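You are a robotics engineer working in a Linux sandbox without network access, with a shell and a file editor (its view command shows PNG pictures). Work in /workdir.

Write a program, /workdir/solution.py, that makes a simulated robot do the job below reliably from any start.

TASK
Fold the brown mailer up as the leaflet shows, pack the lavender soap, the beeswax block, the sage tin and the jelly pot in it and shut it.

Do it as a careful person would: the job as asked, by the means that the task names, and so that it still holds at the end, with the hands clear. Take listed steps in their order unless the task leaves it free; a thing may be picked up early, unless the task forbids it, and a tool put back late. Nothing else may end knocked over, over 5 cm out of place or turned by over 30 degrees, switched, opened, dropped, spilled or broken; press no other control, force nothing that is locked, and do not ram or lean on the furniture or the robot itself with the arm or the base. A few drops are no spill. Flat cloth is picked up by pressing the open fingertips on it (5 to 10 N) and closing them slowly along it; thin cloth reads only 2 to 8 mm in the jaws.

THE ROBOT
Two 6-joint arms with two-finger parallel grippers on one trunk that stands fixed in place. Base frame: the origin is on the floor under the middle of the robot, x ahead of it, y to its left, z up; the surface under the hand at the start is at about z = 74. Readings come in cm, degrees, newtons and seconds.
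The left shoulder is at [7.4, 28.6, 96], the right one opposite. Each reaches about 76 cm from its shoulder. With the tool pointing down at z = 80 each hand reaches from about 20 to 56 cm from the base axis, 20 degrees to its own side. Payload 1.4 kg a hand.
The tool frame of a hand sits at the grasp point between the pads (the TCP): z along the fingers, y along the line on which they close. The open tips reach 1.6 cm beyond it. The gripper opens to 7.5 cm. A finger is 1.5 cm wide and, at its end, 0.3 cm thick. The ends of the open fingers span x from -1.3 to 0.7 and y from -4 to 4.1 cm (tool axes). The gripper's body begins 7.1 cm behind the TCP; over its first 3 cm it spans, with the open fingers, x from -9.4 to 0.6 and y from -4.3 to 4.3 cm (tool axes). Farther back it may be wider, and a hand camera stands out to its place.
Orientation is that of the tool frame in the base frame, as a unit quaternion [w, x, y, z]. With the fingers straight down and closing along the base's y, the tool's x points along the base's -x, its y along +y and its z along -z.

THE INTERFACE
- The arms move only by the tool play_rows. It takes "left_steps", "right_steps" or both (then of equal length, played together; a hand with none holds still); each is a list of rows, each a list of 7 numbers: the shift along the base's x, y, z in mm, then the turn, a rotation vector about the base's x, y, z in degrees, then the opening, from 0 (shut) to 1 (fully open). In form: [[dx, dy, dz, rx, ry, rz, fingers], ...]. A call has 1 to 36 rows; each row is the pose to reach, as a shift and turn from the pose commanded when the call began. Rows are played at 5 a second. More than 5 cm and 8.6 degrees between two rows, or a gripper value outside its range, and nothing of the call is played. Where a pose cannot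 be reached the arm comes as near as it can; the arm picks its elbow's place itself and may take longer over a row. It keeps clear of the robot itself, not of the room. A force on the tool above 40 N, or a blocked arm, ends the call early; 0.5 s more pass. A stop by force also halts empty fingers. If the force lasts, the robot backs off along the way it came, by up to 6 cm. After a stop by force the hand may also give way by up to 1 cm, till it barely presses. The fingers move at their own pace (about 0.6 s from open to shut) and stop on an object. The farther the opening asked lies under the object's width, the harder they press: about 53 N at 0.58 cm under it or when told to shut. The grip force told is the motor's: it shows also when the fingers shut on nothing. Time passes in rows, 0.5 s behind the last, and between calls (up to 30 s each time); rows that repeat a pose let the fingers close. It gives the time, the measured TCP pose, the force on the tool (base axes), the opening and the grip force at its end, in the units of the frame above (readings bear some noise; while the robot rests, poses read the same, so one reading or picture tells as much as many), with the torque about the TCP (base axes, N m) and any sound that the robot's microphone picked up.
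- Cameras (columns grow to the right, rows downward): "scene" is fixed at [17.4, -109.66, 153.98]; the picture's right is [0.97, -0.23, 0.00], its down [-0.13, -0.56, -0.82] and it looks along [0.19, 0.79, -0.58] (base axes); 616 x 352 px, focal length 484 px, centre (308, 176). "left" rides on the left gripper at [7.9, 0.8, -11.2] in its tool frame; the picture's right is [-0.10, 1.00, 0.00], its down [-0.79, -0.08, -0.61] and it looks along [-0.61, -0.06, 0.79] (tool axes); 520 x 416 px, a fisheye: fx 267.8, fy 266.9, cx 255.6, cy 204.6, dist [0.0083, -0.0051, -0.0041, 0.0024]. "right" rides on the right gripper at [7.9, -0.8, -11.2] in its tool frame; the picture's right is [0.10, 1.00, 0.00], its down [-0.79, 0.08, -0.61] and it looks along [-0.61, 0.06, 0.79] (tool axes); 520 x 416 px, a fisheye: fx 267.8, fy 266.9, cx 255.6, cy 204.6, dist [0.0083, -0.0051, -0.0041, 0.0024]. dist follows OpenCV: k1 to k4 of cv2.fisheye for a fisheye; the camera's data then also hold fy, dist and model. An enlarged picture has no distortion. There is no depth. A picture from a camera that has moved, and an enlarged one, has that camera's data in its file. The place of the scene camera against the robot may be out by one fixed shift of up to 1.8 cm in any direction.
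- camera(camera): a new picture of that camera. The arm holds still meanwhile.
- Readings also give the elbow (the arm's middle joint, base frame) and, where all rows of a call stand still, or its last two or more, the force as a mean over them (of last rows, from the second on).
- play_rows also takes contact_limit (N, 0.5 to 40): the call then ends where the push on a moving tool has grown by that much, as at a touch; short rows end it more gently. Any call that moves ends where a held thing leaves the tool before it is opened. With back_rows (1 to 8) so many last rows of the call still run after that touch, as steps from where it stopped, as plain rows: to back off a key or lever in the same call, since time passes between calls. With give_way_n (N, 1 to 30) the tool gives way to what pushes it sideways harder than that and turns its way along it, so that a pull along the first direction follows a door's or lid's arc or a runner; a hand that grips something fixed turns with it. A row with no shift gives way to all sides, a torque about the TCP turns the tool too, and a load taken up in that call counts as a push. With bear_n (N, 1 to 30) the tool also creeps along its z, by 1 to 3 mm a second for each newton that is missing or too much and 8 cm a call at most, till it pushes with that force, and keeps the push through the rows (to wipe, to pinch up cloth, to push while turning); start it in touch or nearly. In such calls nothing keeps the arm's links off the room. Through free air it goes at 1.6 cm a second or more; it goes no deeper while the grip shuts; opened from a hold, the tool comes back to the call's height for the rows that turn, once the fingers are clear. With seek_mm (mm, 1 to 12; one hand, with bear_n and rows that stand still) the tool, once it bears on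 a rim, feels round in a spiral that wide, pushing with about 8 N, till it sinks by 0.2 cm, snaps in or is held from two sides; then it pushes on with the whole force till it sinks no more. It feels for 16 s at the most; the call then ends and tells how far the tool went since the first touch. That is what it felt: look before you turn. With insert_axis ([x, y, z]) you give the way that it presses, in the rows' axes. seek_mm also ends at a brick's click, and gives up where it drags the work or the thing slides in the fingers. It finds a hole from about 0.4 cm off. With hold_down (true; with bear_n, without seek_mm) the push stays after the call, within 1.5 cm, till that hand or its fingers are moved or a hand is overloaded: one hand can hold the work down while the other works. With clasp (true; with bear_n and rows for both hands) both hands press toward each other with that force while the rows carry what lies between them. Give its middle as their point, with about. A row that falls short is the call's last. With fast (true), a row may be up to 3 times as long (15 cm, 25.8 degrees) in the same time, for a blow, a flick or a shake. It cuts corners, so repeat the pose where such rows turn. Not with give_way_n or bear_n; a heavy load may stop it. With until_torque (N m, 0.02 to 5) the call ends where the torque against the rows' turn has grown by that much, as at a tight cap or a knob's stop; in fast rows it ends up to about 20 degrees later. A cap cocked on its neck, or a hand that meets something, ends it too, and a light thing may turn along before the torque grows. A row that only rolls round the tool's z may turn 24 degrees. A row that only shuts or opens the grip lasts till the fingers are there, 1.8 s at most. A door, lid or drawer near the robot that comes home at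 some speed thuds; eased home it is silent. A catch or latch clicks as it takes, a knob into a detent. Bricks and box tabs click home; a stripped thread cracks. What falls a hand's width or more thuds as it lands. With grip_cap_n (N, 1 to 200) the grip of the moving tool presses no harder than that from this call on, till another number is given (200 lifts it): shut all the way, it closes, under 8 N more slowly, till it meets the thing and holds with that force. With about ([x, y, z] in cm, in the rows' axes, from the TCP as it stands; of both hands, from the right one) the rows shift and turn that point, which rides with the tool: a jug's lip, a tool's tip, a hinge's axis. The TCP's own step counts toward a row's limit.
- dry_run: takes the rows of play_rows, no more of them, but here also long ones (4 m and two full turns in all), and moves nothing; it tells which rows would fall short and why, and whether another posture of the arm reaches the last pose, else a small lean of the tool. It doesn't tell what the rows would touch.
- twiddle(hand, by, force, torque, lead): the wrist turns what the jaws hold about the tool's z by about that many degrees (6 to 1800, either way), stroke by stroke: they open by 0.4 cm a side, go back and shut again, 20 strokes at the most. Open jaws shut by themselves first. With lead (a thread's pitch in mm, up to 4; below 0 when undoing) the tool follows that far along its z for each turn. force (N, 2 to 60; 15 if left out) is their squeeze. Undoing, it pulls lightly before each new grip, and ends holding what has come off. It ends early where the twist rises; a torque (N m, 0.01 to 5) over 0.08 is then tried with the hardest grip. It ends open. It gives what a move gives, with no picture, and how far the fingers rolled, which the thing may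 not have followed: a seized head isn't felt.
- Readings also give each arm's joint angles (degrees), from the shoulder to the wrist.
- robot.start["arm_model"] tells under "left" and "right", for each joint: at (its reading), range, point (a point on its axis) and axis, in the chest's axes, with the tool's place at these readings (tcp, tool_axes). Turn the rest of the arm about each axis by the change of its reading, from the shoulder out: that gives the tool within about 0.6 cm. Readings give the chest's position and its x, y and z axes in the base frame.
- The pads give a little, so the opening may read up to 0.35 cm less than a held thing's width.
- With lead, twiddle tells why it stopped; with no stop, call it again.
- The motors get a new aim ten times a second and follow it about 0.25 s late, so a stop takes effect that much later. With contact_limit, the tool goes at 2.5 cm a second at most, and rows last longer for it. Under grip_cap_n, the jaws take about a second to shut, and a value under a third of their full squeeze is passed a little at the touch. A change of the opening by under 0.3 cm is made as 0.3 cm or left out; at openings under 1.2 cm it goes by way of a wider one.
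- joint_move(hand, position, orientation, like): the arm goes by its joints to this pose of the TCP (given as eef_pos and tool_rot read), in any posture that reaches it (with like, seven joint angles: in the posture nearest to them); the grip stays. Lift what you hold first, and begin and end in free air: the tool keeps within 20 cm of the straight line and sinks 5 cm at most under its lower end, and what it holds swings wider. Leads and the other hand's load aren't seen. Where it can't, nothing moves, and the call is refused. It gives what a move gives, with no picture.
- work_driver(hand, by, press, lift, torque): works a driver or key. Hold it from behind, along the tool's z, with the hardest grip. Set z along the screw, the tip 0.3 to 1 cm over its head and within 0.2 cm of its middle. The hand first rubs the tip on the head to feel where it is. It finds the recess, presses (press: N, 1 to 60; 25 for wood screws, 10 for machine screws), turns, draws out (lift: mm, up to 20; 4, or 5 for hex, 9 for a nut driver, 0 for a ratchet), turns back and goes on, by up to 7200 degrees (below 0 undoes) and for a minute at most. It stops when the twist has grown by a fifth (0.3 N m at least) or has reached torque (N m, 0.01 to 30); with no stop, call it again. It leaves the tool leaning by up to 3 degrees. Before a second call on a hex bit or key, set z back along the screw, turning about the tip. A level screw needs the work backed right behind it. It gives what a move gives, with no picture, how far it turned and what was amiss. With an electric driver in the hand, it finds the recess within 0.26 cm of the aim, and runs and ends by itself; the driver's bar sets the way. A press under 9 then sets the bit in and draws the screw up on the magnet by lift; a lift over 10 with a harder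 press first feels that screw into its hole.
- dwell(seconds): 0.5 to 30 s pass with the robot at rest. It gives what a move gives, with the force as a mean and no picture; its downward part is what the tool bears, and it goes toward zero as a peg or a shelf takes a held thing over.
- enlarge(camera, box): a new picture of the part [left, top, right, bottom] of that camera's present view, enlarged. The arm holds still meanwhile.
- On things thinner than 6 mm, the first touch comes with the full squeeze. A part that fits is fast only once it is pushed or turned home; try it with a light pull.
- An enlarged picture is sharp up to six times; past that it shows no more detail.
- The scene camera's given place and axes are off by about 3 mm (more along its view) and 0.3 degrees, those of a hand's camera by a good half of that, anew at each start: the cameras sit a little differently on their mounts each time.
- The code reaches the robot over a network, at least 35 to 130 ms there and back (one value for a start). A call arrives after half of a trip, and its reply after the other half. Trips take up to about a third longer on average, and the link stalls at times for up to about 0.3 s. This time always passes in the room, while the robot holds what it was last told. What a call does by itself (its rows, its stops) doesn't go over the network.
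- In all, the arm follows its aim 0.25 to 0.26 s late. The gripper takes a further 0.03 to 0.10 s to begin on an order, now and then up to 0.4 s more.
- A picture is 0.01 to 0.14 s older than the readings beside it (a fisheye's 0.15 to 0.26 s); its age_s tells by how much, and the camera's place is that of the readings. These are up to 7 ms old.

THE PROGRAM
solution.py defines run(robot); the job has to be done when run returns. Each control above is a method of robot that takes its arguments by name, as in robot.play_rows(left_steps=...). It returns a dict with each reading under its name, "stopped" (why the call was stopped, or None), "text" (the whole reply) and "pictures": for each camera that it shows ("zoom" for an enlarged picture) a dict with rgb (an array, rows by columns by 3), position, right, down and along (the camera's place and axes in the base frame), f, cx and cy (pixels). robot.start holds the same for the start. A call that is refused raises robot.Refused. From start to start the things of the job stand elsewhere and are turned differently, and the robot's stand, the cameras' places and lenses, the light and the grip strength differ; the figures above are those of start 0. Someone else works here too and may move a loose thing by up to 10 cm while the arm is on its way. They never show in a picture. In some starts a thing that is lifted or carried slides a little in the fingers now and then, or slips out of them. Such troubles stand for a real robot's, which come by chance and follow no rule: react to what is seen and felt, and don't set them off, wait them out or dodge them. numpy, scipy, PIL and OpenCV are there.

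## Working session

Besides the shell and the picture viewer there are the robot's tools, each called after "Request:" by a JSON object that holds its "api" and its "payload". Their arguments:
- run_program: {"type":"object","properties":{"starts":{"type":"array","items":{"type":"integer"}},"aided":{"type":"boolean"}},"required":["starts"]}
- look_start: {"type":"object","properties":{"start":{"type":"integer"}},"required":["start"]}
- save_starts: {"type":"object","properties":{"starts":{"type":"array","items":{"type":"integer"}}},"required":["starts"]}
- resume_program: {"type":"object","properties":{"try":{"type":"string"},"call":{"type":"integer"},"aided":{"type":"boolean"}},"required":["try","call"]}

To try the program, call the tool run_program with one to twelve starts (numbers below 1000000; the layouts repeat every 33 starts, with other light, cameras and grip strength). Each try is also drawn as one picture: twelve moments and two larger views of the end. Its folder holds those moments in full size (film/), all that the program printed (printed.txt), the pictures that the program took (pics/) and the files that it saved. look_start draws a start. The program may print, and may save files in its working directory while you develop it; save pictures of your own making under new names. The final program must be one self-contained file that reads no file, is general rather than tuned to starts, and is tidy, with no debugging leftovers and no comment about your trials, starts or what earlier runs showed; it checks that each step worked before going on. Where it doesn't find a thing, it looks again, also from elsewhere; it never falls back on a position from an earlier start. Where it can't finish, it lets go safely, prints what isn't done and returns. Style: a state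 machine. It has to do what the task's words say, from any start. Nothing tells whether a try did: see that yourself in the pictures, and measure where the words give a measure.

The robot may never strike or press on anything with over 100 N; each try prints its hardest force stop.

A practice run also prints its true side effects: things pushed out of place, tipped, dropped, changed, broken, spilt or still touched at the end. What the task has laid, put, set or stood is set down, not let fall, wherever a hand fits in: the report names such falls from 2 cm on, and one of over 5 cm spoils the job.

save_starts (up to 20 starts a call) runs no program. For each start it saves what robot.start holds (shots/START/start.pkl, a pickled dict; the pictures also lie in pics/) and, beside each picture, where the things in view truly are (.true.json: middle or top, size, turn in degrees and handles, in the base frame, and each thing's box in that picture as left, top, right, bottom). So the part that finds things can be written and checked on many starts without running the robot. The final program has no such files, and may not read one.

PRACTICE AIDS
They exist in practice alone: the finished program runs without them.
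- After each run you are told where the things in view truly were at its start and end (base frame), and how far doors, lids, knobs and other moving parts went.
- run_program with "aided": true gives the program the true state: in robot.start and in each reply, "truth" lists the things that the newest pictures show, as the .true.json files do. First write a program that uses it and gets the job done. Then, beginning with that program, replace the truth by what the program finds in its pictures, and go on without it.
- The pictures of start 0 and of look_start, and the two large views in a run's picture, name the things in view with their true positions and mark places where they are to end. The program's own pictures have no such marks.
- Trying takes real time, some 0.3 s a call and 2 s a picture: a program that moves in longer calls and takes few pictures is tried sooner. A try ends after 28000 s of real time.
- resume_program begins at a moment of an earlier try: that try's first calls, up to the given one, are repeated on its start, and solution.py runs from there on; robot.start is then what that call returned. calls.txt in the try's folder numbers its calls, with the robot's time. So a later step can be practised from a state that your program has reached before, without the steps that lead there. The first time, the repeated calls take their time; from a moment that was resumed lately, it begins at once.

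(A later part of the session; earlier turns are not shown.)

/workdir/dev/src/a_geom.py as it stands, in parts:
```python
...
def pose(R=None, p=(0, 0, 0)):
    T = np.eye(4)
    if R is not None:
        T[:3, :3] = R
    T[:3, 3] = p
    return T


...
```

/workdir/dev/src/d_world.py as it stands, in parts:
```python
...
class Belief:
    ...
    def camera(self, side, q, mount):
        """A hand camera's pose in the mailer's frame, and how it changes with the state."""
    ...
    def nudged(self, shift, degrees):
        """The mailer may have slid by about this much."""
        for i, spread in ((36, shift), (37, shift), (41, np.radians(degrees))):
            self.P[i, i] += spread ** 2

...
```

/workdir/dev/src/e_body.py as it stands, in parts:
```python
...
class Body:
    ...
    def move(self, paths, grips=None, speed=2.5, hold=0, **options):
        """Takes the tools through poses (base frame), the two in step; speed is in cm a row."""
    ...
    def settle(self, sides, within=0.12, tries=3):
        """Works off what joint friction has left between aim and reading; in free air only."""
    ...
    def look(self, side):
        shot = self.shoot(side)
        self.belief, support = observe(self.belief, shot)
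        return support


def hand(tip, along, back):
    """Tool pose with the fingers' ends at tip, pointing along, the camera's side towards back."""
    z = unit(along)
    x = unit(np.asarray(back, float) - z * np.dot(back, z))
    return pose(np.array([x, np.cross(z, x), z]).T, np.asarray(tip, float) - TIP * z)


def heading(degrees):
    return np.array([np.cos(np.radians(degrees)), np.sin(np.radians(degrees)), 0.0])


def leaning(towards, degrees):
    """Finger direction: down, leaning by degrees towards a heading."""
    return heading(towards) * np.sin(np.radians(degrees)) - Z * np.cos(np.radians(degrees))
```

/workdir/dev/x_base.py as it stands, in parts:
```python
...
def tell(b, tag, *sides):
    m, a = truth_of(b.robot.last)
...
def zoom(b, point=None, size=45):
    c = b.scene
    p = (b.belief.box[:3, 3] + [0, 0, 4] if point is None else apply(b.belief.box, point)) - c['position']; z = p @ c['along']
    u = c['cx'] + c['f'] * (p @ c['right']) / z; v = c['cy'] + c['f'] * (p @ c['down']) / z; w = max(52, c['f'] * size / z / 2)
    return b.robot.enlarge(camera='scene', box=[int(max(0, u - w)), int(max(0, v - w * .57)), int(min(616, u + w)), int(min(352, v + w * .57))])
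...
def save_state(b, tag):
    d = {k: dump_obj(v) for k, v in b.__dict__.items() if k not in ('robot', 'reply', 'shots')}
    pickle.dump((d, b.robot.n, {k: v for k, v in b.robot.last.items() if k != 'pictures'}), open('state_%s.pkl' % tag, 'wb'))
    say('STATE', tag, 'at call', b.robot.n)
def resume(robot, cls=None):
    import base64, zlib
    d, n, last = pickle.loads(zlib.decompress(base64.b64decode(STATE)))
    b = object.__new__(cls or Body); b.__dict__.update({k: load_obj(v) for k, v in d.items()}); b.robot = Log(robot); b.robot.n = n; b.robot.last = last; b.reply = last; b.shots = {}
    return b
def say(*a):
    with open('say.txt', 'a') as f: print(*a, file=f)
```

```bash
cd /workdir/dev; cat src/e_body.py x_base.py x_e3.py build.py lib.py last.sh
```

```text
# ---------------------------------------------------------------- moving the arms

OPEN = 7.5
TIP = 1.6


class Trouble(Exception):
    """A step did not go as it should."""


class Arm:
    def __init__(self, side, chain, reply):
        self.side, self.chain = side, chain
        self.q = np.array(reply[side + '_joint angles'], float)[chain.used]
        self.read(reply)
        self.command = self.read_pose
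        self.aim = self.q.copy()
        self.lead = np.zeros(6)
        self.grip = min(self.width, OPEN)

    def read(self, reply):
        self.read_pose = read_pose(reply, self.side)
        self.q, _ = self.chain.solve(self.read_pose, np.array(reply[self.side + '_joint angles'], float)[self.chain.used])
        self.width = reply[self.side + '_width']
        self.force = np.array(reply[self.side + '_force'], float)


class Body:
    """The two arms, moved by where their tools truly are."""

    def __init__(self, robot):
        self.robot = robot
        chains = make_chains(robot.start)
        self.arms = {side: Arm(side, chains[side], robot.start) for side in SIDES}
        self.belief = Belief(chains)
        self.sounds = []

    def tool(self, side):
        return self.belief.tool(side, self.arms[side].q)

    def aimed(self, side):
        return self.belief.tool(side, self.arms[side].aim)

    def take(self, reply):
        for side, arm in self.arms.items():
            before = arm.q
            arm.read(reply)
            self.belief.joints_moved(side, arm.q - before)
        self.reply = reply

    def play(self, plans, **options):
        """Plays rows of (joint aim, lead against friction, opening) for one or both arms."""
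        length = len(next(iter(plans.values())))
        for first in range(0, length, 36):
            steps, ends = {}, {}
            for side, plan in plans.items():
                arm, rows = self.arms[side], []
                for aim, lead, grip in plan[first:first + 36]:
                    T = arm.chain.forward(np.clip(aim + lead, arm.chain.range[:, 0] + 2.5, arm.chain.range[:, 1] - 2.5))[0]
                    rows.append([*(10 * (T[:3, 3] - arm.command[:3, 3])).tolist(),
                                 *np.degrees(rotvec(T[:3, :3] @ arm.command[:3, :3].T)).tolist(), float(np.clip(grip / OPEN, 0, 1))])
                steps[side + '_steps'], ends[side] = rows, (T, aim, lead, grip)
            reply = self.robot.play_rows(**steps, **options)
            self.take(reply)
            cut_short = reply['stopped'] or 'out of reach' in reply['text']
            for side in plans:
                arm = self.arms[side]
                arm.command, arm.aim, arm.lead, arm.grip = ends[side]
                if cut_short:
                    arm.command, arm.aim, arm.lead = arm.read_pose, arm.q.copy(), np.zeros(6)
            if cut_short:
                return False
        return True

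    def move(self, paths, grips=None, speed=2.5, hold=0, **options):
        """Takes the tools through poses (base frame), the two in step; speed is in cm a row."""
        paths = {side: [self.aimed(side)] + (path if isinstance(path, list) else [path]) for side, path in paths.items()}
        legs = max(len(path) for path in paths.values()) - 1
        plans = {side: [] for side in paths}
        for side, path in paths.items():
            path += [path[-1]] * (legs + 1 - len(path))
        counts = [int(max(max(d / speed, a / min(6.5, 4 * speed)) for d, a in (gap(p[i], p[i + 1]) for p in paths.values()))) + 1
                  for i in range(legs)]
        for side, path in paths.items():
            arm = self.arms[side]
            grip = (grips or {}).get(side, arm.grip)
            widths = [arm.grip] + grip if isinstance(grip, list) else [grip] * (legs + 1)
            q, lead = arm.aim, arm.lead
            for i, count in enumerate(counts):
                for s in np.arange(1, count + 1) / count:
                    aim, room = self.belief.joints_for(side, blend(path[i], path[i + 1], s), q)
                    if room < 1.0:
                        raise Trouble(f'the {side} hand cannot reach {np.round(path[i + 1][:3, 3], 1)}')
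                    lead = np.clip(lead + np.clip(3 * (aim - q), -0.6, 0.6), -0.85 * JOINT_FRICTION, 0.85 * JOINT_FRICTION)
                    q = aim
                    plans[side].append((q, lead, widths[i] + s * (widths[i + 1] - widths[i])))
            plans[side] += [plans[side][-1]] * hold
        return self.play(plans, **options)

    def settle(self, sides, within=0.12, tries=3):
        """Works off what joint friction has left between aim and reading; in free air only."""
        for _ in range(tries):
            plans = {}
            for side in sides:
                arm = self.arms[side]
                distance, angle = gap(self.tool(side), self.aimed(side))
                if distance > within or angle > 10 * within:
                    miss = arm.aim - arm.q
                    pull = arm.lead + miss
                    back = (miss * pull < 0.25 * JOINT_FRICTION * np.abs(miss)) & (np.abs(miss) > 0.15)
                    lead = np.where(back, np.sign(miss) * 0.7 * JOINT_FRICTION, arm.lead + 0.9 * miss)
                    plans[side] = [(arm.aim, np.clip(lead, -2.5 * JOINT_FRICTION, 2.5 * JOINT_FRICTION), arm.grip)]
            if not plans:
                return
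            self.play(plans)

    def shoot(self, side):
        view = View(self.robot.camera(camera=side)['pictures'][side])
        arm = self.arms[side]
        return dict(side=side, view=view, q=arm.q.copy(), mount=inverse(arm.read_pose) @ view.read_pose, width=arm.width)

    def look(self, side):
        shot = self.shoot(side)
        self.belief, support = observe(self.belief, shot)
        return support


def hand(tip, along, back):
    """Tool pose with the fingers' ends at tip, pointing along, the camera's side towards back."""
    z = unit(along)
    x = unit(np.asarray(back, float) - z * np.dot(back, z))
    return pose(np.array([x, np.cross(z, x), z]).T, np.asarray(tip, float) - TIP * z)


def heading(degrees):
    return np.array([np.cos(np.radians(degrees)), np.sin(np.radians(degrees)), 0.0])


def leaning(towards, degrees):
    """Finger direction: down, leaning by degrees towards a heading."""
    return heading(towards) * np.sin(np.radians(degrees)) - Z * np.cos(np.radians(degrees))
import json, pickle
class Log:
    """dev wrapper: records every call"""
    def __init__(s, robot):
        s.r = robot; s.start = robot.start; s.Refused = robot.Refused; s.log = []; s.last = robot.start
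        s.f = open('log.pkl', 'wb'); s.n = 0; s.add('start', {}, robot.start)
    def add(s, name, kw, r):
        pickle.dump(dict(n=s.n, name=name, kw=kw, r={k: v for k, v in r.items() if k != 'pictures'}), s.f); s.f.flush()
    def __getattr__(s, name):
        def call(**kw):
            r = getattr(s.r, name)(**kw); s.n += 1; s.add(name, kw, r); s.last = r
            return r
        return call

np.set_printoptions(precision=1, suppress=True, linewidth=200)
TN = {'front wall': 'front', 'back wall': 'back', 'lid': 'lid', 'tuck flap': 'tuck'}
for _s, _n in (('L', 'left'), ('R', 'right')):
    TN.update({_n + ' outer wall': 'outer' + _s, _n + ' wall top': 'top' + _s, _n + ' inner wall': 'inner' + _s, _n + ' front ear': 'frontear' + _s, _n + ' back ear': 'backear' + _s, _n + ' lid wing': 'wing' + _s})
def truth_of(r):
    T = {t['name']: t for t in r.get('truth', [])}
    return T.get('brown mailer'), {TN[n[13:]]: t['now'] for n, t in T.items() if n[13:] in TN}
def tell(b, tag, *sides):
    m, a = truth_of(b.robot.last)
    s = ' '.join('%s %s>%s F%s w%.1f' % (h[0], apply(inverse(b.belief.box) @ b.tool(h), [0, 0, TIP]), apply(inverse(b.belief.box) @ b.aimed(h), [0, 0, TIP]), np.round(b.arms[h].force), b.arms[h].width) for h in sides)
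    snd = [l for l in b.robot.last['text'].split('\n') if 'sound' in l or 'heard' in l]
    say('#%d' % b.robot.n, tag, s, '|', m and '%s %d %d' % (m['centre'], m['yaw'] + 90, m['tilt']), {k: round(v) for k, v in a.items() if abs(v) > 1.5}, b.robot.last['stopped'] or '', *snd)
def zoom(b, point=None, size=45):
    c = b.scene
    p = (b.belief.box[:3, 3] + [0, 0, 4] if point is None else apply(b.belief.box, point)) - c['position']; z = p @ c['along']
    u = c['cx'] + c['f'] * (p @ c['right']) / z; v = c['cy'] + c['f'] * (p @ c['down']) / z; w = max(52, c['f'] * size / z / 2)
    return b.robot.enlarge(camera='scene', box=[int(max(0, u - w)), int(max(0, v - w * .57)), int(min(616, u + w)), int(min(352, v + w * .57))])
def dev_start(robot):
    b = Body(Log(robot)); b.scene = {k: v for k, v in robot.start['pictures']['scene'].items() if k != 'rgb'}; m, _ = truth_of(robot.start)
    b.belief.box = flat_pose(m['centre'][0], m['centre'][1], m['yaw'] + 90)
    for i, s in ((36, .5), (37, .5), (41, .01)): b.belief.reset(i, s)
    return b
def dump_obj(o):
    if isinstance(o, (Belief, Chain, Arm)) or type(o).__name__ in ('Goods', 'Item'): return ('OBJ', type(o).__name__, {k: dump_obj(v) for k, v in o.__dict__.items()})
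    if isinstance(o, dict): return {k: dump_obj(v) for k, v in o.items()}
    return o
def load_obj(o):
    if isinstance(o, tuple) and len(o) == 3 and isinstance(o[0], str) and o[0] == 'OBJ':
        r = object.__new__(globals()[o[1]]); r.__dict__.update({k: load_obj(v) for k, v in o[2].items()}); return r
    if isinstance(o, dict): return {k: load_obj(v) for k, v in o.items()}
    return o
def save_state(b, tag):
    d = {k: dump_obj(v) for k, v in b.__dict__.items() if k not in ('robot', 'reply', 'shots')}
    pickle.dump((d, b.robot.n, {k: v for k, v in b.robot.last.items() if k != 'pictures'}), open('state_%s.pkl' % tag, 'wb'))
    say('STATE', tag, 'at call', b.robot.n)
def resume(robot, cls=None):
    import base64, zlib
    d, n, last = pickle.loads(zlib.decompress(base64.b64decode(STATE)))
    b = object.__new__(cls or Body); b.__dict__.update({k: load_obj(v) for k, v in d.items()}); b.robot = Log(robot); b.robot.n = n; b.robot.last = last; b.reply = last; b.shots = {}
    return b
def say(*a):
    with open('say.txt', 'a') as f: print(*a, file=f)
def run(robot):
    b = resume(robot)
    B = lambda T: b.belief.box @ T
    H = lambda z: B(hand([3.5, -1, z], leaning(90, 25), heading(-135)))
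    b.move({'right': [B(hand([1, -5, 0.5], leaning(90, 25), heading(-110))), B(hand([1, -5, 3], leaning(90, 25), heading(-110))), H(3)]}, {'right': 0}); b.belief.nudged(.5, 1); b.look('right')
    b.move({'right': H(-2.8)}, speed=.7); tell(b, 'hold', 'right')
    F = lambda u, z, lean=12: B(hand([u, 3, z], leaning(0, lean) - .25 * Y, heading(90)))
    b.move({'left': F(-13.8, 2)}); b.settle(['left']); b.look('left')
    b.move({'left': F(-13.5, -.6)}, speed=.5); tell(b, 'down', 'left')
    b.move({'left': F(-10.2, -.5)}, speed=.3); tell(b, 'in', 'left')
    for u, z in ((-10.2, 1.5), (-10.2, 3), (-9.5, 4)):
        b.move({'left': F(u, z)}, speed=.3); b.robot.camera(camera='left'); tell(b, 'up', 'left')
    for u, z in ((-9.5, 4), (-6.3, 4.8), (-4.2, 4.6), (-2.3, 3.6), (-1.5, 2)):
        b.move({'left': [F(min(u, -6), 4.8), F(u, z)]}, speed=.6); b.robot.camera(camera='left'); tell(b, 'push', 'left')
        b.move({'left': [F(min(u, -6), 4.8), F(-13.5, 4.8)]}, speed=1); b.robot.camera(camera='left'); tell(b, 'released', 'left')
        b.robot.dwell(seconds=5); tell(b, 'later')
    zoom(b)
    save_state(b, 'b')
import sys,glob
def text(extra=()):
    return ''.join(open(f).read() for f in sorted(glob.glob('/workdir/dev/src/*.py')))+''.join('\n\n'+open(f).read() for f in extra)
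if __name__=='__main__':
    import base64,zlib
    args=[a for a in sys.argv[1:] if ':' not in a]; t=text(['/workdir/dev/x_base.py']+['/workdir/dev/'+a for a in args] if args else [])
    for a in sys.argv[1:]:
        if ':' in a:
            k,tag=a.split(':'); f=glob.glob('/workdir/runs/%s*/state_%s.pkl'%(k,tag))[0]
            import pickle; print(f, 'call', pickle.load(open(f,'rb'))[1])
            t+='\nSTATE=%r\n'%base64.b64encode(zlib.compress(open(f,'rb').read()))
    compile(t,'solution.py','exec')
    open('/workdir/solution.py','w').write(t)
import sys,glob,json,pickle,os
for _f in sorted(glob.glob('/workdir/dev/src/*.py')): exec(compile(open(_f).read(),_f,'exec'))
np.set_printoptions(precision=2,suppress=True,linewidth=200)
def load_pic(path):
    c=json.load(open(path[:-3]+'json')); c['rgb']=cv2.imread(path)[...,::-1].copy(); return c
def load_start(i): return pickle.load(open(f'/workdir/shots/{i}/start.pkl','rb'))
def start_truth(i):
    T={}
    for c in ['scene','left','right']:
        for t in json.load(open(f'/workdir/shots/{i}/pics/000_{c}.true.json'))['things']: T[t['name']]=t
    return T
def true_box(T):
    c=T['brown mailer']['centre']; a=T['brown mailer']['yaw']+90
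    if 'brown mailer left inner wall' in T and 'brown mailer right inner wall' in T:
        d=np.array(T['brown mailer left inner wall']['handles'][0])-T['brown mailer right inner wall']['handles'][0]; a=np.degrees(np.arctan2(-d[0],d[1]))
    return flat_pose(c[0],c[1],a)
def draw(view,cam_in_box,angles,sc=2,color=(0,255,0),im=None):
    if im is None: im=cv2.resize(view.rgb[...,::-1],None,fx=sc,fy=sc,interpolation=cv2.INTER_CUBIC)
    poses=panel_poses(angles); Ci=inverse(cam_in_box)
    Ts=np.array([poses[n] for n in NAMES])[EDGE_PANEL]
    P=np.einsum('nij,nj->ni',Ts[:,:3,:3],EDGE_PLACE)+Ts[:,:3,3]
    s=np.sign(np.einsum('ni,ni->n',Ts[:,:3,2],cam_in_box[:3,3]-P)); P=P+Ts[:,:3,2]*s[:,None]*CARD/2
    w,b=first_hit(poses,cam_in_box[:3,3],P)
    for p,v in zip(view.project(apply(Ci,P)),b>0.97):
        if v and abs(p).max()<5000: cv2.circle(im,tuple(int(x) for x in ((p+.5)*sc-.5)*16),16,color,-1,cv2.LINE_AA,4)
    return im
def load_log(d):
    L=[]
    with open(d+'/log.pkl','rb') as f:
        while True:
            try: L.append(pickle.load(f))
            except (EOFError,pickle.UnpicklingError): break
    fs=[f for f in sorted(glob.glob(d+'/pics/*.png'),key=lambda f:int(os.path.basename(f).split('_')[0])) if not os.path.basename(f).startswith('000')]
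    pe=[e for e in L if e['name'] in('camera','enlarge')]
    for e,f in zip(pe[::-1],fs[::-1]): e['pic']=f
    return L
def runs(n=1): return sorted(glob.glob('/workdir/runs/*'),key=lambda d:int(os.path.basename(d).split('_')[0]))[-n:]
def rundir(k): return glob.glob('/workdir/runs/%03d_*'%k)[0]
def rp(r,h):
    q=r[h+'_tool_rot']; return pose(Rot.from_quat([*q[1:],q[0]]).as_matrix(),r[h+'_eef_pos'])
#!/bin/bash
# prints say.txt (and any traceback) of the newest run(s)
n=$(ls /workdir/runs | sed 's/_.*//' | sort -n | tail -1)
for d in /workdir/runs/${n}_*; do echo "== $d"; cat $d/say.txt 2>/dev/null | tail -n ${1:-100}; tail -n 12 $d/printed.txt; done
```

```bash
cd /workdir; ls runs; dev/last.sh; ls runs/013_start2 runs/013_start2/pics; ls start0/pics
```

```text
003_start0
004_start0
005_start0
006_start0
007_start0
008_start2
009_start7
009_start8
010_start2
011_start2
012_start2
013_start2
== /workdir/runs/013_start2
#28 hold r [ 3.6 -1.4  0.4]>[ 3.3 -1.  -2.6] F[-3. -4. 12.] w0.0 | [43.6, -7.6, 74.1] 9 0 {} 
#34 down l [-13.6   3.    0.1]>[-13.5   2.9  -0.5] F[-2.  3.  5.] w0.0 | [43.6, -7.6, 74.1] 9 0 {} 
#35 in l [-12.3   2.9   0. ]>[-10.2   2.9  -0.4] F[-6.  2.  5.] w0.0 | [43.6, -7.6, 74.1] 9 0 {} 
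#37 up l [-12.    3.3   0.4]>[-10.2   3.    1.5] F[-2. -1. -1.] w0.0 | [43.8, -7.4, 74.1] 8 0 {} 
#39 up l [-10.8   3.2   2.4]>[-10.2   3.    3. ] F[ 0. -0. -2.] w0.0 | [43.8, -7.4, 74.1] 8 0 {} 
#41 up l [-10.1   3.1   3.3]>[-9.5  3.   4. ] F[-1.  0. -2.] w0.0 | [43.8, -7.4, 74.1] 8 0 {} 
#43 push l [-10.    3.1   3.9]>[-9.5  3.   4. ] F[-0. -0.  0.] w0.0 | [43.8, -7.4, 74.1] 8 0 {} 
#45 released l [-13.6   3.2   4.3]>[-13.5   3.    4.8] F[ 1. -3. -1.] w0.0 | [43.8, -7.4, 74.1] 8 0 {} 
#46 later  | [43.8, -7.4, 74.1] 8 0 {} 
#48 push l [-6.5  3.1  4.9]>[-6.3  3.   4.8] F[-2.  3.  1.] w0.0 | [43.8, -7.4, 74.1] 8 0 {} 
#50 released l [-13.5   3.2   4.3]>[-13.5   3.    4.8] F[ 2. -3. -1.] w0.0 | [43.8, -7.4, 74.1] 8 0 {} 
#51 later  | [43.8, -7.4, 74.1] 8 0 {} 
#53 push l [-4.3  3.   4.7]>[-4.2  3.   4.6] F[-3.  3.  1.] w0.0 | [43.8, -7.4, 74.1] 8 0 {} 
#55 released l [-13.5   3.1   4.3]>[-13.5   3.    4.8] F[ 1. -3. -1.] w0.0 | [43.8, -7.4, 74.1] 8 0 {} 
#56 later  | [43.8, -7.4, 74.1] 8 0 {} 
#58 push l [-3.1  3.1  3.9]>[-3.1  3.1  3.9] F[-3.  3.  0.] w0.0 | [43.8, -7.4, 74.1] 8 0 {} 
#60 released l [-13.4   3.3   3.6]>[-13.5   3.    4.8] F[ 1. -3. -1.] w0.0 | [43.8, -7.4, 74.1] 8 0 {} 
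#61 later  | [43.8, -7.4, 74.1] 8 0 {} 
#63 push l [-3.4  3.1  2.5]>[-3.4  3.1  2.5] F[-2.  3.  0.] w0.0 | [43.8, -7.4, 74.1] 8 0 {} 
#65 released l [-13.2   2.9   3.7]>[-13.5   3.    4.8] F[ 2. -3. -2.] w0.0 | [43.8, -7.4, 74.1] 8 0 {} 
#66 later  | [43.8, -7.4, 74.1] 8 0 {} 
STATE b at call 67
runs/013_start2:
calls.txt
film
film.png
log.pkl
pics
printed.txt
say.txt
solution.py
state_b.pkl

runs/013_start2/pics:
031_left.json
031_left.png
033_right.json
033_right.png
040_left.json
040_left.png
045_left.json
045_left.png
047_left.json
047_left.png
049_left.json
049_left.png
052_left.json
052_left.png
054_left.json
054_left.png
058_left.json
058_left.png
061_left.json
061_left.png
065_left.json
065_left.png
068_left.json
068_left.png
072_left.json
072_left.png
075_left.json
075_left.png
079_left.json
079_left.png
082_left.json
082_left.png
085_zoom.json
085_zoom.png
000_left.json
000_left.png
000_right.json
000_right.png
000_scene.json
000_scene.png
```

View /workdir/start0/pics/000_scene.png

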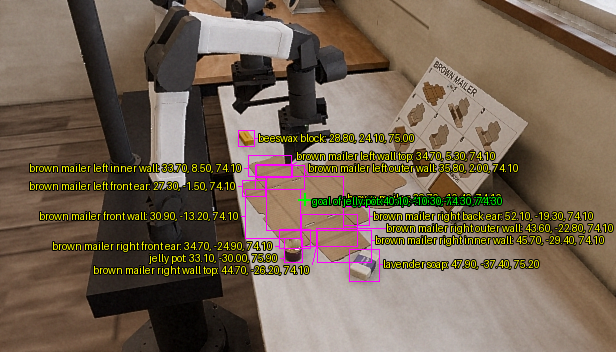

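```bash
cd /workdir/dev; cat > x_e4.py <<'EOF'
def run(robot):
    b = resume(robot)
    B = lambda T: b.belief.box @ T
    H = lambda z: B(hand([-8, -4, z], leaning(90, 25), heading(-150)))
    F = lambda v, z, lean=12: B(hand([-8.8, v, z], leaning(-90, lean), heading(180)))
    b.move({'left': [B(hand([-14, 10, 4], leaning(0, 12), heading(130))), F(16.5, 2.5)]})
    b.move({'right': [B(hand([1, -5, 0.5], leaning(90, 25), heading(-110))), B(hand([1, -5, 3], leaning(90, 25), heading(-110))), H(3)]}, {'right': 0}); b.belief.nudged(.5, 1); b.look('right')
    b.move({'right': H(-3)}, speed=.7); tell(b, 'hold', 'right')
    b.settle(['left']); b.look('left')
    b.move({'left': F(16.3, -.6)}, speed=.5); tell(b, 'down', 'left')
    b.move({'left': F(12.3, -.5)}, speed=.3); tell(b, 'in', 'left')
    for v, z in ((12.3, 1.5), (12.2, 3), (11.8, 4)):
        b.move({'left': F(v, z)}, speed=.3); b.robot.camera(camera='left'); tell(b, 'up', 'left')
    for v, z in ((11.8, 4), (9.5, 4.3), (7.5, 4.0), (6, 2.5), (5.3, 0.3)):
        b.move({'left': [F(max(v, 9.5), 4.3), F(v, z)]}, speed=.6); b.robot.camera(camera='left'); tell(b, 'push', 'left')
        b.move({'left': [F(max(v, 9.5), 4.3), F(16.5, 4.8)]}, speed=1); b.robot.camera(camera='left'); tell(b, 'released', 'left')
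        b.robot.dwell(seconds=10); tell(b, 'later')
    zoom(b)
    save_state(b, 'b')
EOF
python3 build.py x_e4.py 011:a
```

```text
/workdir/runs/011_start2/state_a.pkl call 25
```

Request:
{"api": "resume_program", "payload": {"try": "011_start2", "call": 25, "aided": true}}

```text
start 2: the program ran to its end; ended at 134 s after 42 calls; force stops 0; side effects: gift box front is still touched; picture: runs/014_start2/film.png
truly, at the start (base frame, cm): brown mailer middle [43.6, -7.6, 74.1], turned -81.0 degrees; lavender soap middle [62.1, -25.6, 75.2], turned -52.0 degrees; brown mailer inside top [44.0, -7.5, 74.3], turned -81.0 degrees; beeswax block middle [33.9, 19.3, 75.0], turned -5.0 degrees; sage tin middle [41.8, 31.8, 75.2], turned 102.0 degrees; jelly pot middle [50.3, -38.9, 75.9], turned 173.0 degrees; brown mailer left front ear middle [32.7, 3.1, 74.1], turned to -0.0 degrees (shut 90.0, open 0.0); brown mailer front wall middle [34.4, -9.0, 74.1], turned to 0.0 degrees (shut 90.0, open 0.0); brown mailer right front ear middle [36.4, -21.1, 74.1], turned to -0.0 degrees (shut 90.0, open 0.0); brown mailer left wall top middle [41.1, 8.7, 74.1], turned to 0.0 degrees (shut 90.0, open 0.0); brown mailer left outer wall middle [41.6, 5.3, 74.1], turned to 0.0 degrees (shut 90.0, open 0.0); brown mailer left inner wall middle [40.5, 12.1, 74.1], turned to 0.0 degrees (shut 90.0, open 0.0); brown mailer right outer wall middle [45.6, -20.4, 74.1], turned to 0.0 degrees (shut 90.0, open 0.0); brown mailer right wall top middle [46.1, -23.9, 74.1], turned to 0.0 degrees (shut 90.0, open 0.0); brown mailer right inner wall middle [46.6, -27.3, 74.1], turned to 0.0 degrees (shut 90.0, open 0.0); brown mailer left back ear middle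 [50.8, 5.9, 74.1], turned to 0.0 degrees (shut 90.0, open 0.0)
truly, at the end (base frame, cm): brown mailer middle [43.6, -7.4, 74.2], turned -81.0 degrees; lavender soap middle [62.1, -25.6, 75.2], turned -52.0 degrees; brown mailer inside top [44.0, -7.3, 74.3], turned -81.0 degrees; beeswax block middle [33.9, 19.3, 75.0], turned -5.0 degrees; sage tin middle [41.8, 31.8, 75.2], turned 102.0 degrees; jelly pot middle [50.3, -38.9, 75.9], turned 173.0 degrees; brown mailer front wall middle [34.4, -8.8, 74.1], turned to 0.0 degrees (shut 90.0, open 0.0); brown mailer right front ear middle [36.4, -20.9, 74.2], turned to 0.0 degrees (shut 90.0, open 0.0); brown mailer left front ear middle [32.6, 3.3, 74.2], turned to 0.0 degrees (shut 90.0, open 0.0); brown mailer left wall top middle [41.0, 8.9, 74.2], turned to -0.0 degrees (shut 90.0, open 0.0); brown mailer left inner wall middle [40.5, 12.3, 74.2], turned to -0.0 degrees (shut 90.0, open 0.0); brown mailer left outer wall middle [41.6, 5.4, 74.2], turned to -0.0 degrees (shut 90.0, open 0.0); brown mailer right outer wall middle [45.6, -20.3, 74.2], turned to 0.0 degrees (shut 90.0, open 0.0); brown mailer right wall top middle [46.1, -23.7, 74.2], turned to -0.0 degrees (shut 90.0, open 0.0); brown mailer right inner wall middle [46.6, -27.1, 74.2], turned to -0.0 degrees (shut 90.0, open 0.0); brown mailer back wall middle [52.8, -6.0, 74.2], turned to -0.0 degrees (shut 90.0, open 0.0)
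truly, parts that move: brown mailer left front ear turns from 90 (shut) to 0 (open) degrees: -0 at the start, -0 to 3.4 on the way, 0 at the end; brown mailer front wall turns from 90 (shut) to 0 (open) degrees: 0 at the start, 0 to 0 on the way, 0 at the end; brown mailer right front ear turns from 90 (shut) to 0 (open) degrees: -0 at the start, -0 to -0 on the way, 0 at the end; brown mailer left wall top turns from 90 (shut) to 0 (open) degrees: 0 at the start, 0 to 0 on the way, -0 at the end; brown mailer left outer wall turns from 90 (shut) to 0 (open) degrees: 0 at the start, 0 to 0 on the way, -0 at the end; brown mailer left inner wall turns from 90 (shut) to 0 (open) degrees: 0 at the start, 0 to 0 on the way, -0 at the end; brown mailer right outer wall turns from 90 (shut) to 0 (open) degrees: 0 at the start, 0 to 0 on the way, 0 at the end; brown mailer right wall top turns from 90 (shut) to 0 (open) degrees: 0 at the start, 0 to 0 on the way, -0 at the end
```

```bash
cd /workdir; dev/last.sh
```

```text
== /workdir/runs/014_start2
#29 hold r [-8.  -4.1  0.3]>[-8.1 -4.  -2.9] F[-0. -7. 22.] w0.0 | [43.6, -7.6, 74.2] 9 0 {} 
#34 down l [-8.7 16.4 -0.1]>[-8.8 16.3 -0.6] F[ 1.  3. 10.] w0.0 | [43.6, -7.6, 74.2] 9 0 {} 
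#35 in l [-8.8 15.3 -0. ]>[-8.8 12.3 -0.5] F[-2.  8. 10.] w0.0 | [43.6, -7.5, 74.2] 9 0 {} 
#37 up l [-8.7 15.   0.5]>[-8.8 12.3  1.5] F[ 1.  5. -2.] w0.0 | [43.6, -7.5, 74.2] 9 0 {'frontearL': 3} 
#39 up l [-8.8 13.   2.5]>[-8.8 12.2  3. ] F[ 0.  0. -2.] w0.0 | [43.6, -7.5, 74.2] 9 0 {} 
#41 up l [-8.7 12.4  3.5]>[-8.8 11.8  4. ] F[ 0.  0. -2.] w0.0 | [43.6, -7.5, 74.2] 9 0 {} 
#43 push l [-8.7 12.3  3.6]>[-8.8 11.8  4. ] F[ 1. -1. -1.] w0.0 | [43.6, -7.5, 74.2] 9 0 {} 
#45 released l [-9.  16.6  4.4]>[-8.8 16.5  4.8] F[ 3. -0.  0.] w0.0 | [43.6, -7.5, 74.2] 9 0 {} 
#46 later  | [43.6, -7.5, 74.2] 9 0 {} 
#48 push l [-8.9  9.7  4.3]>[-8.8  9.5  4.3] F[-2.  2.  0.] w0.0 | [43.6, -7.5, 74.2] 9 0 {} 
#50 released l [-8.9 16.6  4.5]>[-8.8 16.5  4.8] F[ 2. -1. -1.] w0.0 | [43.6, -7.5, 74.2] 9 0 {} 
#51 later  | [43.6, -7.5, 74.2] 9 0 {} 
#53 push l [-8.8  7.7  4.1]>[-8.8  7.5  4. ] F[-2.  3.  0.] w0.0 | [43.6, -7.5, 74.2] 9 0 {} 
#55 released l [-8.9 16.5  4.6]>[-8.8 16.5  4.8] F[ 2. -1. -1.] w0.0 | [43.6, -7.5, 74.2] 9 0 {} 
#56 later  | [43.6, -7.5, 74.2] 9 0 {} 
#58 push l [-8.8  6.1  2.6]>[-8.8  6.   2.5] F[-3.  2.  1.] w0.0 | [43.6, -7.5, 74.2] 9 0 {} 
#60 released l [-9.  16.6  4.6]>[-8.8 16.5  4.8] F[ 3. -1. -1.] w0.0 | [43.6, -7.5, 74.2] 9 0 {} 
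#61 later  | [43.6, -7.4, 74.2] 9 0 {} 
#63 push l [-8.7  5.6  0.5]>[-8.8  5.3  0.3] F[-3.  2.  1.] w0.0 | [43.6, -7.4, 74.2] 9 0 {} 
#65 released l [-9.  16.5  4.6]>[-8.8 16.5  4.8] F[ 2. -2. -1.] w0.0 | [43.6, -7.4, 74.2] 9 0 {} 
#66 later  | [43.6, -7.4, 74.2] 9 0 {} 
STATE b at call 67
```

```bash
cd /workdir/dev; sed -i 's/{k: round(v) for k, v in a.items() if abs(v) > 1.5}/{k: round(v, 1) if abs(v) < 10 else round(v) for k, v in a.items() if abs(v) > .4}/' x_base.py; cat > x_e4.py <<'EOF'
def run(robot):
    b = resume(robot)
    B = lambda T: b.belief.box @ T
    H = lambda z: B(hand([-8, -4, z], leaning(90, 25), heading(-150)))
    def F(v, z, lean=12, w=0):
        T = hand([-8.8, v, z], leaning(-90, lean), heading(180))
        s = np.sign(T[1, 1])
        return B(T @ pose(p=[0, -s * w / 2, 0]))
    b.move({'left': [B(hand([-14, 10, 4], leaning(0, 12), heading(130))), F(16.5, 2.5)]})
    b.move({'right': [B(hand([1, -5, 0.5], leaning(90, 25), heading(-110))), B(hand([1, -5, 3], leaning(90, 25), heading(-110))), H(3)]}, {'right': 0}); b.belief.nudged(.5, 1); b.look('right')
    b.move({'right': H(-3.5)}, speed=.7); tell(b, 'hold', 'right')
    for lean, w, push, down in ((15, 4, 3, -.4), (30, 4, 3, -.4), (45, 4, 3, -.4), (30, 0, 3, -.4), (45, 0, 3, -.4), (30, 4, 1.5, -.4), (30, 4, 3, -2), (55, 4, 3, -.4)):
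        say('---', lean, w, push, down)
        try:
            b.move({'left': F(16.5, 2, lean, w)}, {'left': w}); b.settle(['left']); b.belief.nudged(.2, .5); b.look('left')
            b.move({'left': F(16.3, down, lean, w)}, speed=.5); tell(b, 'down', 'left')
            b.move({'left': F(15.2 - push, down, lean, w)}, speed=.3); tell(b, 'in', 'left')
            for z in (.7, 1.3, 2, 3):
                b.move({'left': F(15.2 - push, z, lean, w)}, speed=.3); tell(b, 'up', 'left')
            b.robot.camera(camera='left')
            b.move({'left': F(17, 3, lean, w)}, speed=.6); tell(b, 'back', 'left')
        except Trouble as e: say(e)
    zoom(b)
    save_state(b, 'b')
EOF
python3 build.py x_e4.py 011:a
```

```text
/workdir/runs/011_start2/state_a.pkl call 25
```

Request:
{"api": "resume_program", "payload": {"try": "011_start2", "call": 25, "aided": true}}

```text
start 2: the program ran to its end; ended at 162 s after 104 calls; force stops 0; side effects: gift box front is still touched; picture: runs/015_start2/film.png
truly, at the start (base frame, cm): brown mailer middle [43.6, -7.6, 74.1], turned -81.0 degrees; lavender soap middle [62.1, -25.6, 75.2], turned -52.0 degrees; brown mailer inside top [44.0, -7.5, 74.3], turned -81.0 degrees; beeswax block middle [33.9, 19.3, 75.0], turned -5.0 degrees; sage tin middle [41.8, 31.8, 75.2], turned 102.0 degrees; jelly pot middle [50.3, -38.9, 75.9], turned 173.0 degrees; brown mailer left front ear middle [32.7, 3.1, 74.1], turned to -0.0 degrees (shut 90.0, open 0.0); brown mailer front wall middle [34.4, -9.0, 74.1], turned to 0.0 degrees (shut 90.0, open 0.0); brown mailer right front ear middle [36.4, -21.1, 74.1], turned to -0.0 degrees (shut 90.0, open 0.0); brown mailer left wall top middle [41.1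, 8.7, 74.1], turned to 0.0 degrees (shut 90.0, open 0.0); brown mailer left outer wall middle [41.6, 5.3, 74.1], turned to 0.0 degrees (shut 90.0, open 0.0); brown mailer left inner wall middle [40.5, 12.1, 74.1], turned to 0.0 degrees (shut 90.0, open 0.0); brown mailer right outer wall middle [45.6, -20.4, 74.1], turned to 0.0 degrees (shut 90.0, open 0.0); brown mailer right wall top middle [46.1, -23.9, 74.1], turned to 0.0 degrees (shut 90.0, open 0.0); brown mailer right inner wall middle [46.6, -27.3, 74.1], turned to 0.0 degrees (shut 90.0, open 0.0); brown mailer left back ear middle [50.8, 5.9, 74.1], turned to 0.0 degrees (shut 90.0, open 0.0)
truly, at the end (base frame, cm): brown mailer middle [43.6, -7.3, 74.2], turned -81.0 degrees; lavender soap middle [62.1, -25.6, 75.2], turned -52.0 degrees; brown mailer inside top [44.0, -7.3, 74.3], turned -81.0 degrees; beeswax block middle [33.9, 19.3, 75.0], turned -5.0 degrees; sage tin middle [41.8, 31.8, 75.2], turned 102.0 degrees; jelly pot middle [50.3, -38.9, 75.9], turned 173.0 degrees; brown mailer front wall middle [34.4, -8.8, 74.1], turned to 0.0 degrees (shut 90.0, open 0.0); brown mailer left front ear middle [32.6, 3.2, 75.1], turned to 20.1 degrees (shut 90.0, open 0.0); brown mailer right front ear middle [36.4, -20.9, 74.2], turned to 0.0 degrees (shut 90.0, open 0.0); brown mailer left wall top middle [41.0, 8.9, 74.2], turned to -0.0 degrees (shut 90.0, open 0.0); brown mailer left inner wall middle [40.5, 12.3, 74.2], turned to 0.0 degrees (shut 90.0, open 0.0); brown mailer left outer wall middle [41.6, 5.5, 74.2], turned to -0.0 degrees (shut 90.0, open 0.0); brown mailer right outer wall middle [45.6, -20.2, 74.2], turned to 0.0 degrees (shut 90.0, open 0.0); brown mailer right wall top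 middle [46.1, -23.6, 74.2], turned to -0.0 degrees (shut 90.0, open 0.0); brown mailer right inner wall middle [46.7, -27.0, 74.2], turned to -0.0 degrees (shut 90.0, open 0.0); brown mailer back wall middle [52.8, -5.9, 74.2], turned to -0.0 degrees (shut 90.0, open 0.0)
truly, parts that move: brown mailer left front ear turns from 90 (shut) to 0 (open) degrees: -0 at the start, -0 to 43.6 on the way, 20.1 at the end; brown mailer front wall turns from 90 (shut) to 0 (open) degrees: 0 at the start, 0 to 0 on the way, 0 at the end; brown mailer right front ear turns from 90 (shut) to 0 (open) degrees: -0 at the start, -0 to -0 on the way, 0 at the end; brown mailer left wall top turns from 90 (shut) to 0 (open) degrees: 0 at the start, 0 to 0 on the way, -0 at the end; brown mailer left outer wall turns from 90 (shut) to 0 (open) degrees: 0 at the start, 0 to 0 on the way, -0 at the end; brown mailer left inner wall turns from 90 (shut) to 0 (open) degrees: 0 at the start, 0 to 0 on the way, 0 at the end; brown mailer right outer wall turns from 90 (shut) to 0 (open) degrees: 0 at the start, 0 to 0 on the way, 0 at the end; brown mailer right wall top turns from 90 (shut) to 0 (open) degrees: 0 at the start, 0 to 0 on the way, -0 at the end
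```

```bash
cd /workdir; dev/last.sh
```

```text
== /workdir/runs/015_start2
#29 hold r [-8.  -4.2  0.3]>[-8.1 -4.  -3.4] F[ 1. -7. 26.] w0.0 | [43.6, -7.6, 74.2] 9 0 {} 
--- 15 4 3 -0.4
#34 down l [-8.7 14.7  0.5]>[-8.8 14.4  0.1] F[0. 2. 6.] w4.0 | [43.6, -7.6, 74.2] 9 0 {} 
#35 in l [-8.7 12.9  0.4]>[-8.8 10.3  0.1] F[-2.  8.  7.] w4.0 | [43.6, -7.6, 74.2] 9 0 {} 
#36 up l [-8.6 12.9  0.5]>[-8.8 10.3  1.2] F[ 0.  4. -1.] w4.0 | [43.6, -7.6, 74.2] 9 0 {} 
#37 up l [-8.7 12.9  0.5]>[-8.8 10.3  1.8] F[ 1.  4. -2.] w4.0 | [43.6, -7.6, 74.2] 9 0 {} 
#38 up l [-8.6 12.8  1.3]>[-8.8 10.3  2.5] F[ 1.  4. -2.] w4.0 | [43.6, -7.6, 74.2] 9 0 {'frontearL': 8.3} 
#39 up l [-8.6 12.6  2.3]>[-8.8 10.3  3.5] F[ 1.  4. -2.] w4.0 | [43.6, -7.6, 74.2] 9 0 {'frontearL': 19} 
#41 back l [-9.1 15.3  3.2]>[-8.8 15.1  3.5] F[ 3. -2. -1.] w4.0 | [43.6, -7.6, 74.2] 9 0 {'frontearL': 3.3} 
--- 30 4 3 -0.4
#47 down l [-9.  14.9  0.9]>[-8.8 14.6  0.6] F[-1.  3.  4.] w4.0 | [43.6, -7.5, 74.2] 9 0 {'frontearL': 3.3} 
#48 in l [-8.6 13.   0.8]>[-8.8 10.5  0.6] F[-2. 11. 13.] w4.0 | [43.6, -7.5, 74.2] 9 0 {'frontearL': 3.4} 
#49 up l [-8.6 13.   0.9]>[-8.8 10.5  1.7] F[-0.  7.  3.] w4.0 | [43.6, -7.5, 74.2] 9 0 {'frontearL': 3.4} 
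#50 up l [-8.6 13.   0.9]>[-8.8 10.5  2.3] F[ 1.  7. -0.] w4.0 | [43.6, -7.5, 74.2] 9 0 {'frontearL': 3.4} 
#51 up l [-8.8 12.8  1.4]>[-8.8 10.5  3. ] F[ 1.  5. -2.] w4.0 | [43.6, -7.5, 74.2] 9 0 {'frontearL': 12} 
#52 up l [-8.8 12.4  2.6]>[-8.8 10.5  4. ] F[ 1.  3. -1.] w4.0 | [43.6, -7.5, 74.2] 9 0 {'frontearL': 25} 
#54 back l [-9.2 15.6  3.6]>[-8.8 15.3  4. ] F[ 2. -1. -2.] w4.0 | [43.6, -7.5, 74.2] 9 0 {'frontearL': 9.8} 
--- 45 4 3 -0.4
#59 down l [-9.2 15.   1.5]>[-8.8 14.9  1. ] F[-1.  2.  5.] w4.0 | [43.6, -7.5, 74.2] 9 0 {'frontearL': 9.8} 
#60 in l [-8.2 11.2  1.5]>[-8.8 10.8  1. ] F[-2.  4.  4.] w4.0 | [43.6, -7.5, 74.2] 9 0 {'frontearL': 21} 
#61 up l [-8.5 10.9  1.9]>[-8.8 10.8  2.1] F[ 0.  1. -3.] w4.0 | [43.6, -7.5, 74.2] 9 0 {'frontearL': 26} 
#62 up l [-8.5 10.9  2.4]>[-8.8 10.8  2.7] F[ 2. -1. -3.] w4.0 | [43.6, -7.5, 74.2] 9 0 {'frontearL': 30} 
#63 up l [-8.6 11.   3. ]>[-8.8 10.8  3.4] F[ 0.  0. -3.] w4.0 | [43.6, -7.5, 74.2] 9 0 {'frontearL': 34} 
#64 up l [-8.8 11.1  4. ]>[-8.8 10.8  4.4] F[ 1.  0. -3.] w4.0 | [43.6, -7.5, 74.2] 9 0 {'frontearL': 41} 
#66 back l [-8.9 15.7  4.1]>[-8.8 15.6  4.4] F[ 2. -1. -2.] w4.0 | [43.6, -7.5, 74.2] 9 0 {'frontearL': 17} 
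--- 30 0 3 -0.4
#72 down l [-8.8 16.6 -0.1]>[-8.8 16.3 -0.4] F[0. 3. 6.] w0.0 | [43.6, -7.5, 74.2] 9 0 {'frontearL': 17} 
#73 in l [-8.5 14.5 -0.1]>[-8.8 12.2 -0.4] F[-3. 15. 13.] w0.0 | [43.6, -7.5, 74.2] 9 0 {'frontearL': 17} 
#74 up l [-8.4 14.5  0. ]>[-8.8 12.2  0.7] F[1. 9. 4.] w0.0 | [43.6, -7.5, 74.2] 9 0 {'frontearL': 17} 
#75 up l [-8.4 14.5  0.1]>[-8.8 12.2  1.3] F[ 1.  7. -0.] w0.0 | [43.6, -7.5, 74.2] 9 0 {'frontearL': 18} 
#76 up l [-8.4 14.2  1. ]>[-8.8 12.2  2. ] F[ 0.  6. -0.] w0.0 | [43.6, -7.5, 74.2] 9 0 {'frontearL': 28} 
#77 up l [-8.4 13.5  2.1]>[-8.8 12.2  3. ] F[ 1.  2. -2.] w0.0 | [43.6, -7.5, 74.2] 9 0 {'frontearL': 40} 
#79 back l [-9.  17.1  2.7]>[-8.8 17.   3. ] F[ 3. -0. -1.] w0.0 | [43.6, -7.5, 74.2] 9 0 {'frontearL': 18} 
--- 45 0 3 -0.4
#83 down l [-9.2 16.3 -0.1]>[-8.8 16.3 -0.4] F[-3.  1.  4.] w0.0 | [43.6, -7.5, 74.2] 9 0 {'frontearL': 18} 
#84 in l [-8.2 13.4 -0.1]>[-8.8 12.2 -0.4] F[-3. 14. 14.] w0.0 | [43.6, -7.5, 74.2] 9 0 {'frontearL': 21} 
#85 up l [-9.  12.7  0.2]>[-8.8 12.2  0.7] F[ 1.  0. -2.] w0.0 | [43.6, -7.5, 74.2] 9 0 {'frontearL': 31} 
#86 up l [-9.  12.6  0.8]>[-8.8 12.2  1.3] F[ 2.  0. -3.] w0.0 | [43.6, -7.5, 74.2] 9 0 {'frontearL': 35} 
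#87 up l [-9.  12.6  1.5]>[-8.8 12.2  2. ] F[ 1.  0. -3.] w0.0 | [43.6, -7.5, 74.2] 9 0 {'frontearL': 39} 
#88 up l [-9.1 12.7  2.3]>[-8.8 12.2  3. ] F[ 1.  0. -2.] w0.0 | [43.6, -7.5, 74.2] 9 0 {'frontearL': 44} 
#90 back l [-9.  17.1  2.7]>[-8.8 17.   3. ] F[ 1. -1. -2.] w0.0 | [43.6, -7.4, 74.2] 9 0 {'frontearL': 20} 
--- 30 4 1.5 -0.4
#96 down l [-8.9 14.9  0.9]>[-8.8 14.6  0.6] F[-0.  3.  8.] w4.0 | [43.6, -7.4, 74.2] 9 0 {'frontearL': 20} 
#97 in l [-8.6 13.4  0.9]>[-8.8 12.   0.6] F[-2.  9. 10.] w4.0 | [43.6, -7.4, 74.2] 9 0 {'frontearL': 20} 
#98 up l [-8.7 12.4  1.3]>[-8.8 12.   1.7] F[ 0.  0. -1.] w4.0 | [43.6, -7.4, 74.2] 9 0 {'frontearL': 20} 
#99 up l [-8.7 12.3  1.8]>[-8.8 12.   2.3] F[ 0.  1. -1.] w4.0 | [43.6, -7.4, 74.2] 9 0 {'frontearL': 23} 
#100 up l [-8.7 12.4  2.4]>[-8.8 12.   3. ] F[-0. -1. -2.] w4.0 | [43.6, -7.4, 74.2] 9 0 {'frontearL': 26} 
#101 up l [-8.9 12.5  3.3]>[-8.8 12.   4. ] F[ 1. -0. -3.] w4.0 | [43.6, -7.4, 74.2] 9 0 {'frontearL': 30} 
#103 back l [-9.  15.4  3.7]>[-8.8 15.3  4. ] F[ 1. -2. -2.] w4.0 | [43.6, -7.4, 74.2] 9 0 {'frontearL': 20} 
--- 30 4 3 -2
#109 down l [-8.7 14.7  0.9]>[-8.8 14.6 -1. ] F[-2.  9. 20.] w4.0 | [43.6, -7.4, 74.2] 9 0 {'frontearL': 20} 
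#110 in l [-8.6 14.3  0.7]>[-8.8 10.5 -1. ] F[-4. 20. 30.] w4.0 | [43.6, -7.4, 74.2] 9 0 {'frontearL': 20} 
#111 up l [-8.4 11.3  1.3]>[-8.8 10.5  1.7] F[ 1.  1. -2.] w4.0 | [43.6, -7.4, 74.2] 9 0 {'frontearL': 30} 
#112 up l [-8.5 11.2  1.5]>[-8.8 10.5  2.3] F[-0.  1. -1.] w4.0 | [43.6, -7.4, 74.2] 9 0 {'frontearL': 32} 
#113 up l [-8.6 11.2  2.3]>[-8.8 10.5  3. ] F[ 1.  0. -2.] w4.0 | [43.6, -7.4, 74.2] 9 0 {'frontearL': 36} 
#114 up l [-8.7 11.3  3. ]>[-8.8 10.5  4. ] F[-1.  1. -2.] w4.0 | [43.6, -7.4, 74.2] 9 0 {'frontearL': 40} 
#116 back l [-8.9 15.4  3.8]>[-8.8 15.3  4. ] F[ 1. -1. -2.] w4.0 | [43.6, -7.4, 74.2] 9 0 {'frontearL': 20} 
--- 55 4 3 -0.4
#121 down l [-9.2 15.2  1.8]>[-8.8 15.2  1.2] F[-2.  4.  8.] w4.0 | [43.6, -7.4, 74.2] 9 0 {'frontearL': 20} 
#122 in l [-8.  11.8  1.8]>[-8.8 11.1  1.2] F[-3. 10. 10.] w4.0 | [43.6, -7.4, 74.2] 9 0 {'frontearL': 20} 
#123 up l [-9.  11.2  2.1]>[-8.8 11.1  2.3] F[ 1. -0. -2.] w4.0 | [43.6, -7.4, 74.2] 9 0 {'frontearL': 21} 
#124 up l [-9.  11.2  2.7]>[-8.8 11.1  2.9] F[ 2. -0. -3.] w4.0 | [43.6, -7.4, 74.2] 9 0 {'frontearL': 25} 
#125 up l [-9.  11.2  3.2]>[-8.8 11.1  3.6] F[ 2.  0. -2.] w4.0 | [43.6, -7.4, 74.2] 9 0 {'frontearL': 30} 
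#126 up l [-9.1 11.3  4.1]>[-8.8 11.1  4.6] F[ 2. -1. -3.] w4.0 | [43.6, -7.4, 74.2] 9 0 {'frontearL': 38} 
#128 back l [-8.9 15.9  4.3]>[-8.8 15.9  4.6] F[ 2. -0. -2.] w4.0 | [43.6, -7.3, 74.2] 9 0 {'frontearL': 20} 
STATE b at call 129
```

```bash
cd /workdir/dev
cat > x_e5.py <<'EOF'
def run(robot):
    b = resume(robot)
    B = lambda T: b.belief.box @ T
    def F(v, z, lean=12, w=0):
        T = hand([-8.8, v, z], leaning(-90, lean), heading(180))
        s = np.sign(T[1, 1])
        return B(T @ pose(p=[0, -s * w / 2, 0]))
    b.move({'left': [F(17, 3, 45), F(16.5, .3, 45)]}, {'left': 0})
    b.move({'left': [F(13, .3, 45), F(12, 2.5, 45)]}, speed=.6)
    for v, z, l in ((11, 3, 30), (9.5, 4.3, 15), (8.5, 4, 15), (7.5, 4.0, 15), (6, 2.5, 15), (5.3, 0.3, 15)):
        b.move({'left': [F(max(v, 9.5), min(z, 4.3) if v > 9 else 4.3, l), F(v, z, l)]}, speed=.6); tell(b, 'push', 'left')
        b.move({'left': [F(max(v, 9.5), 4.3, l), F(15, 3, 30)]}, speed=1); b.robot.camera(camera='left'); tell(b, 'released', 'left')
        b.robot.dwell(seconds=10); tell(b, 'later')
    zoom(b)
    save_state(b, 'b')
EOF
python3 build.py x_e5.py 015:b
```

```text
/workdir/runs/015_start2/state_b.pkl call 129
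```

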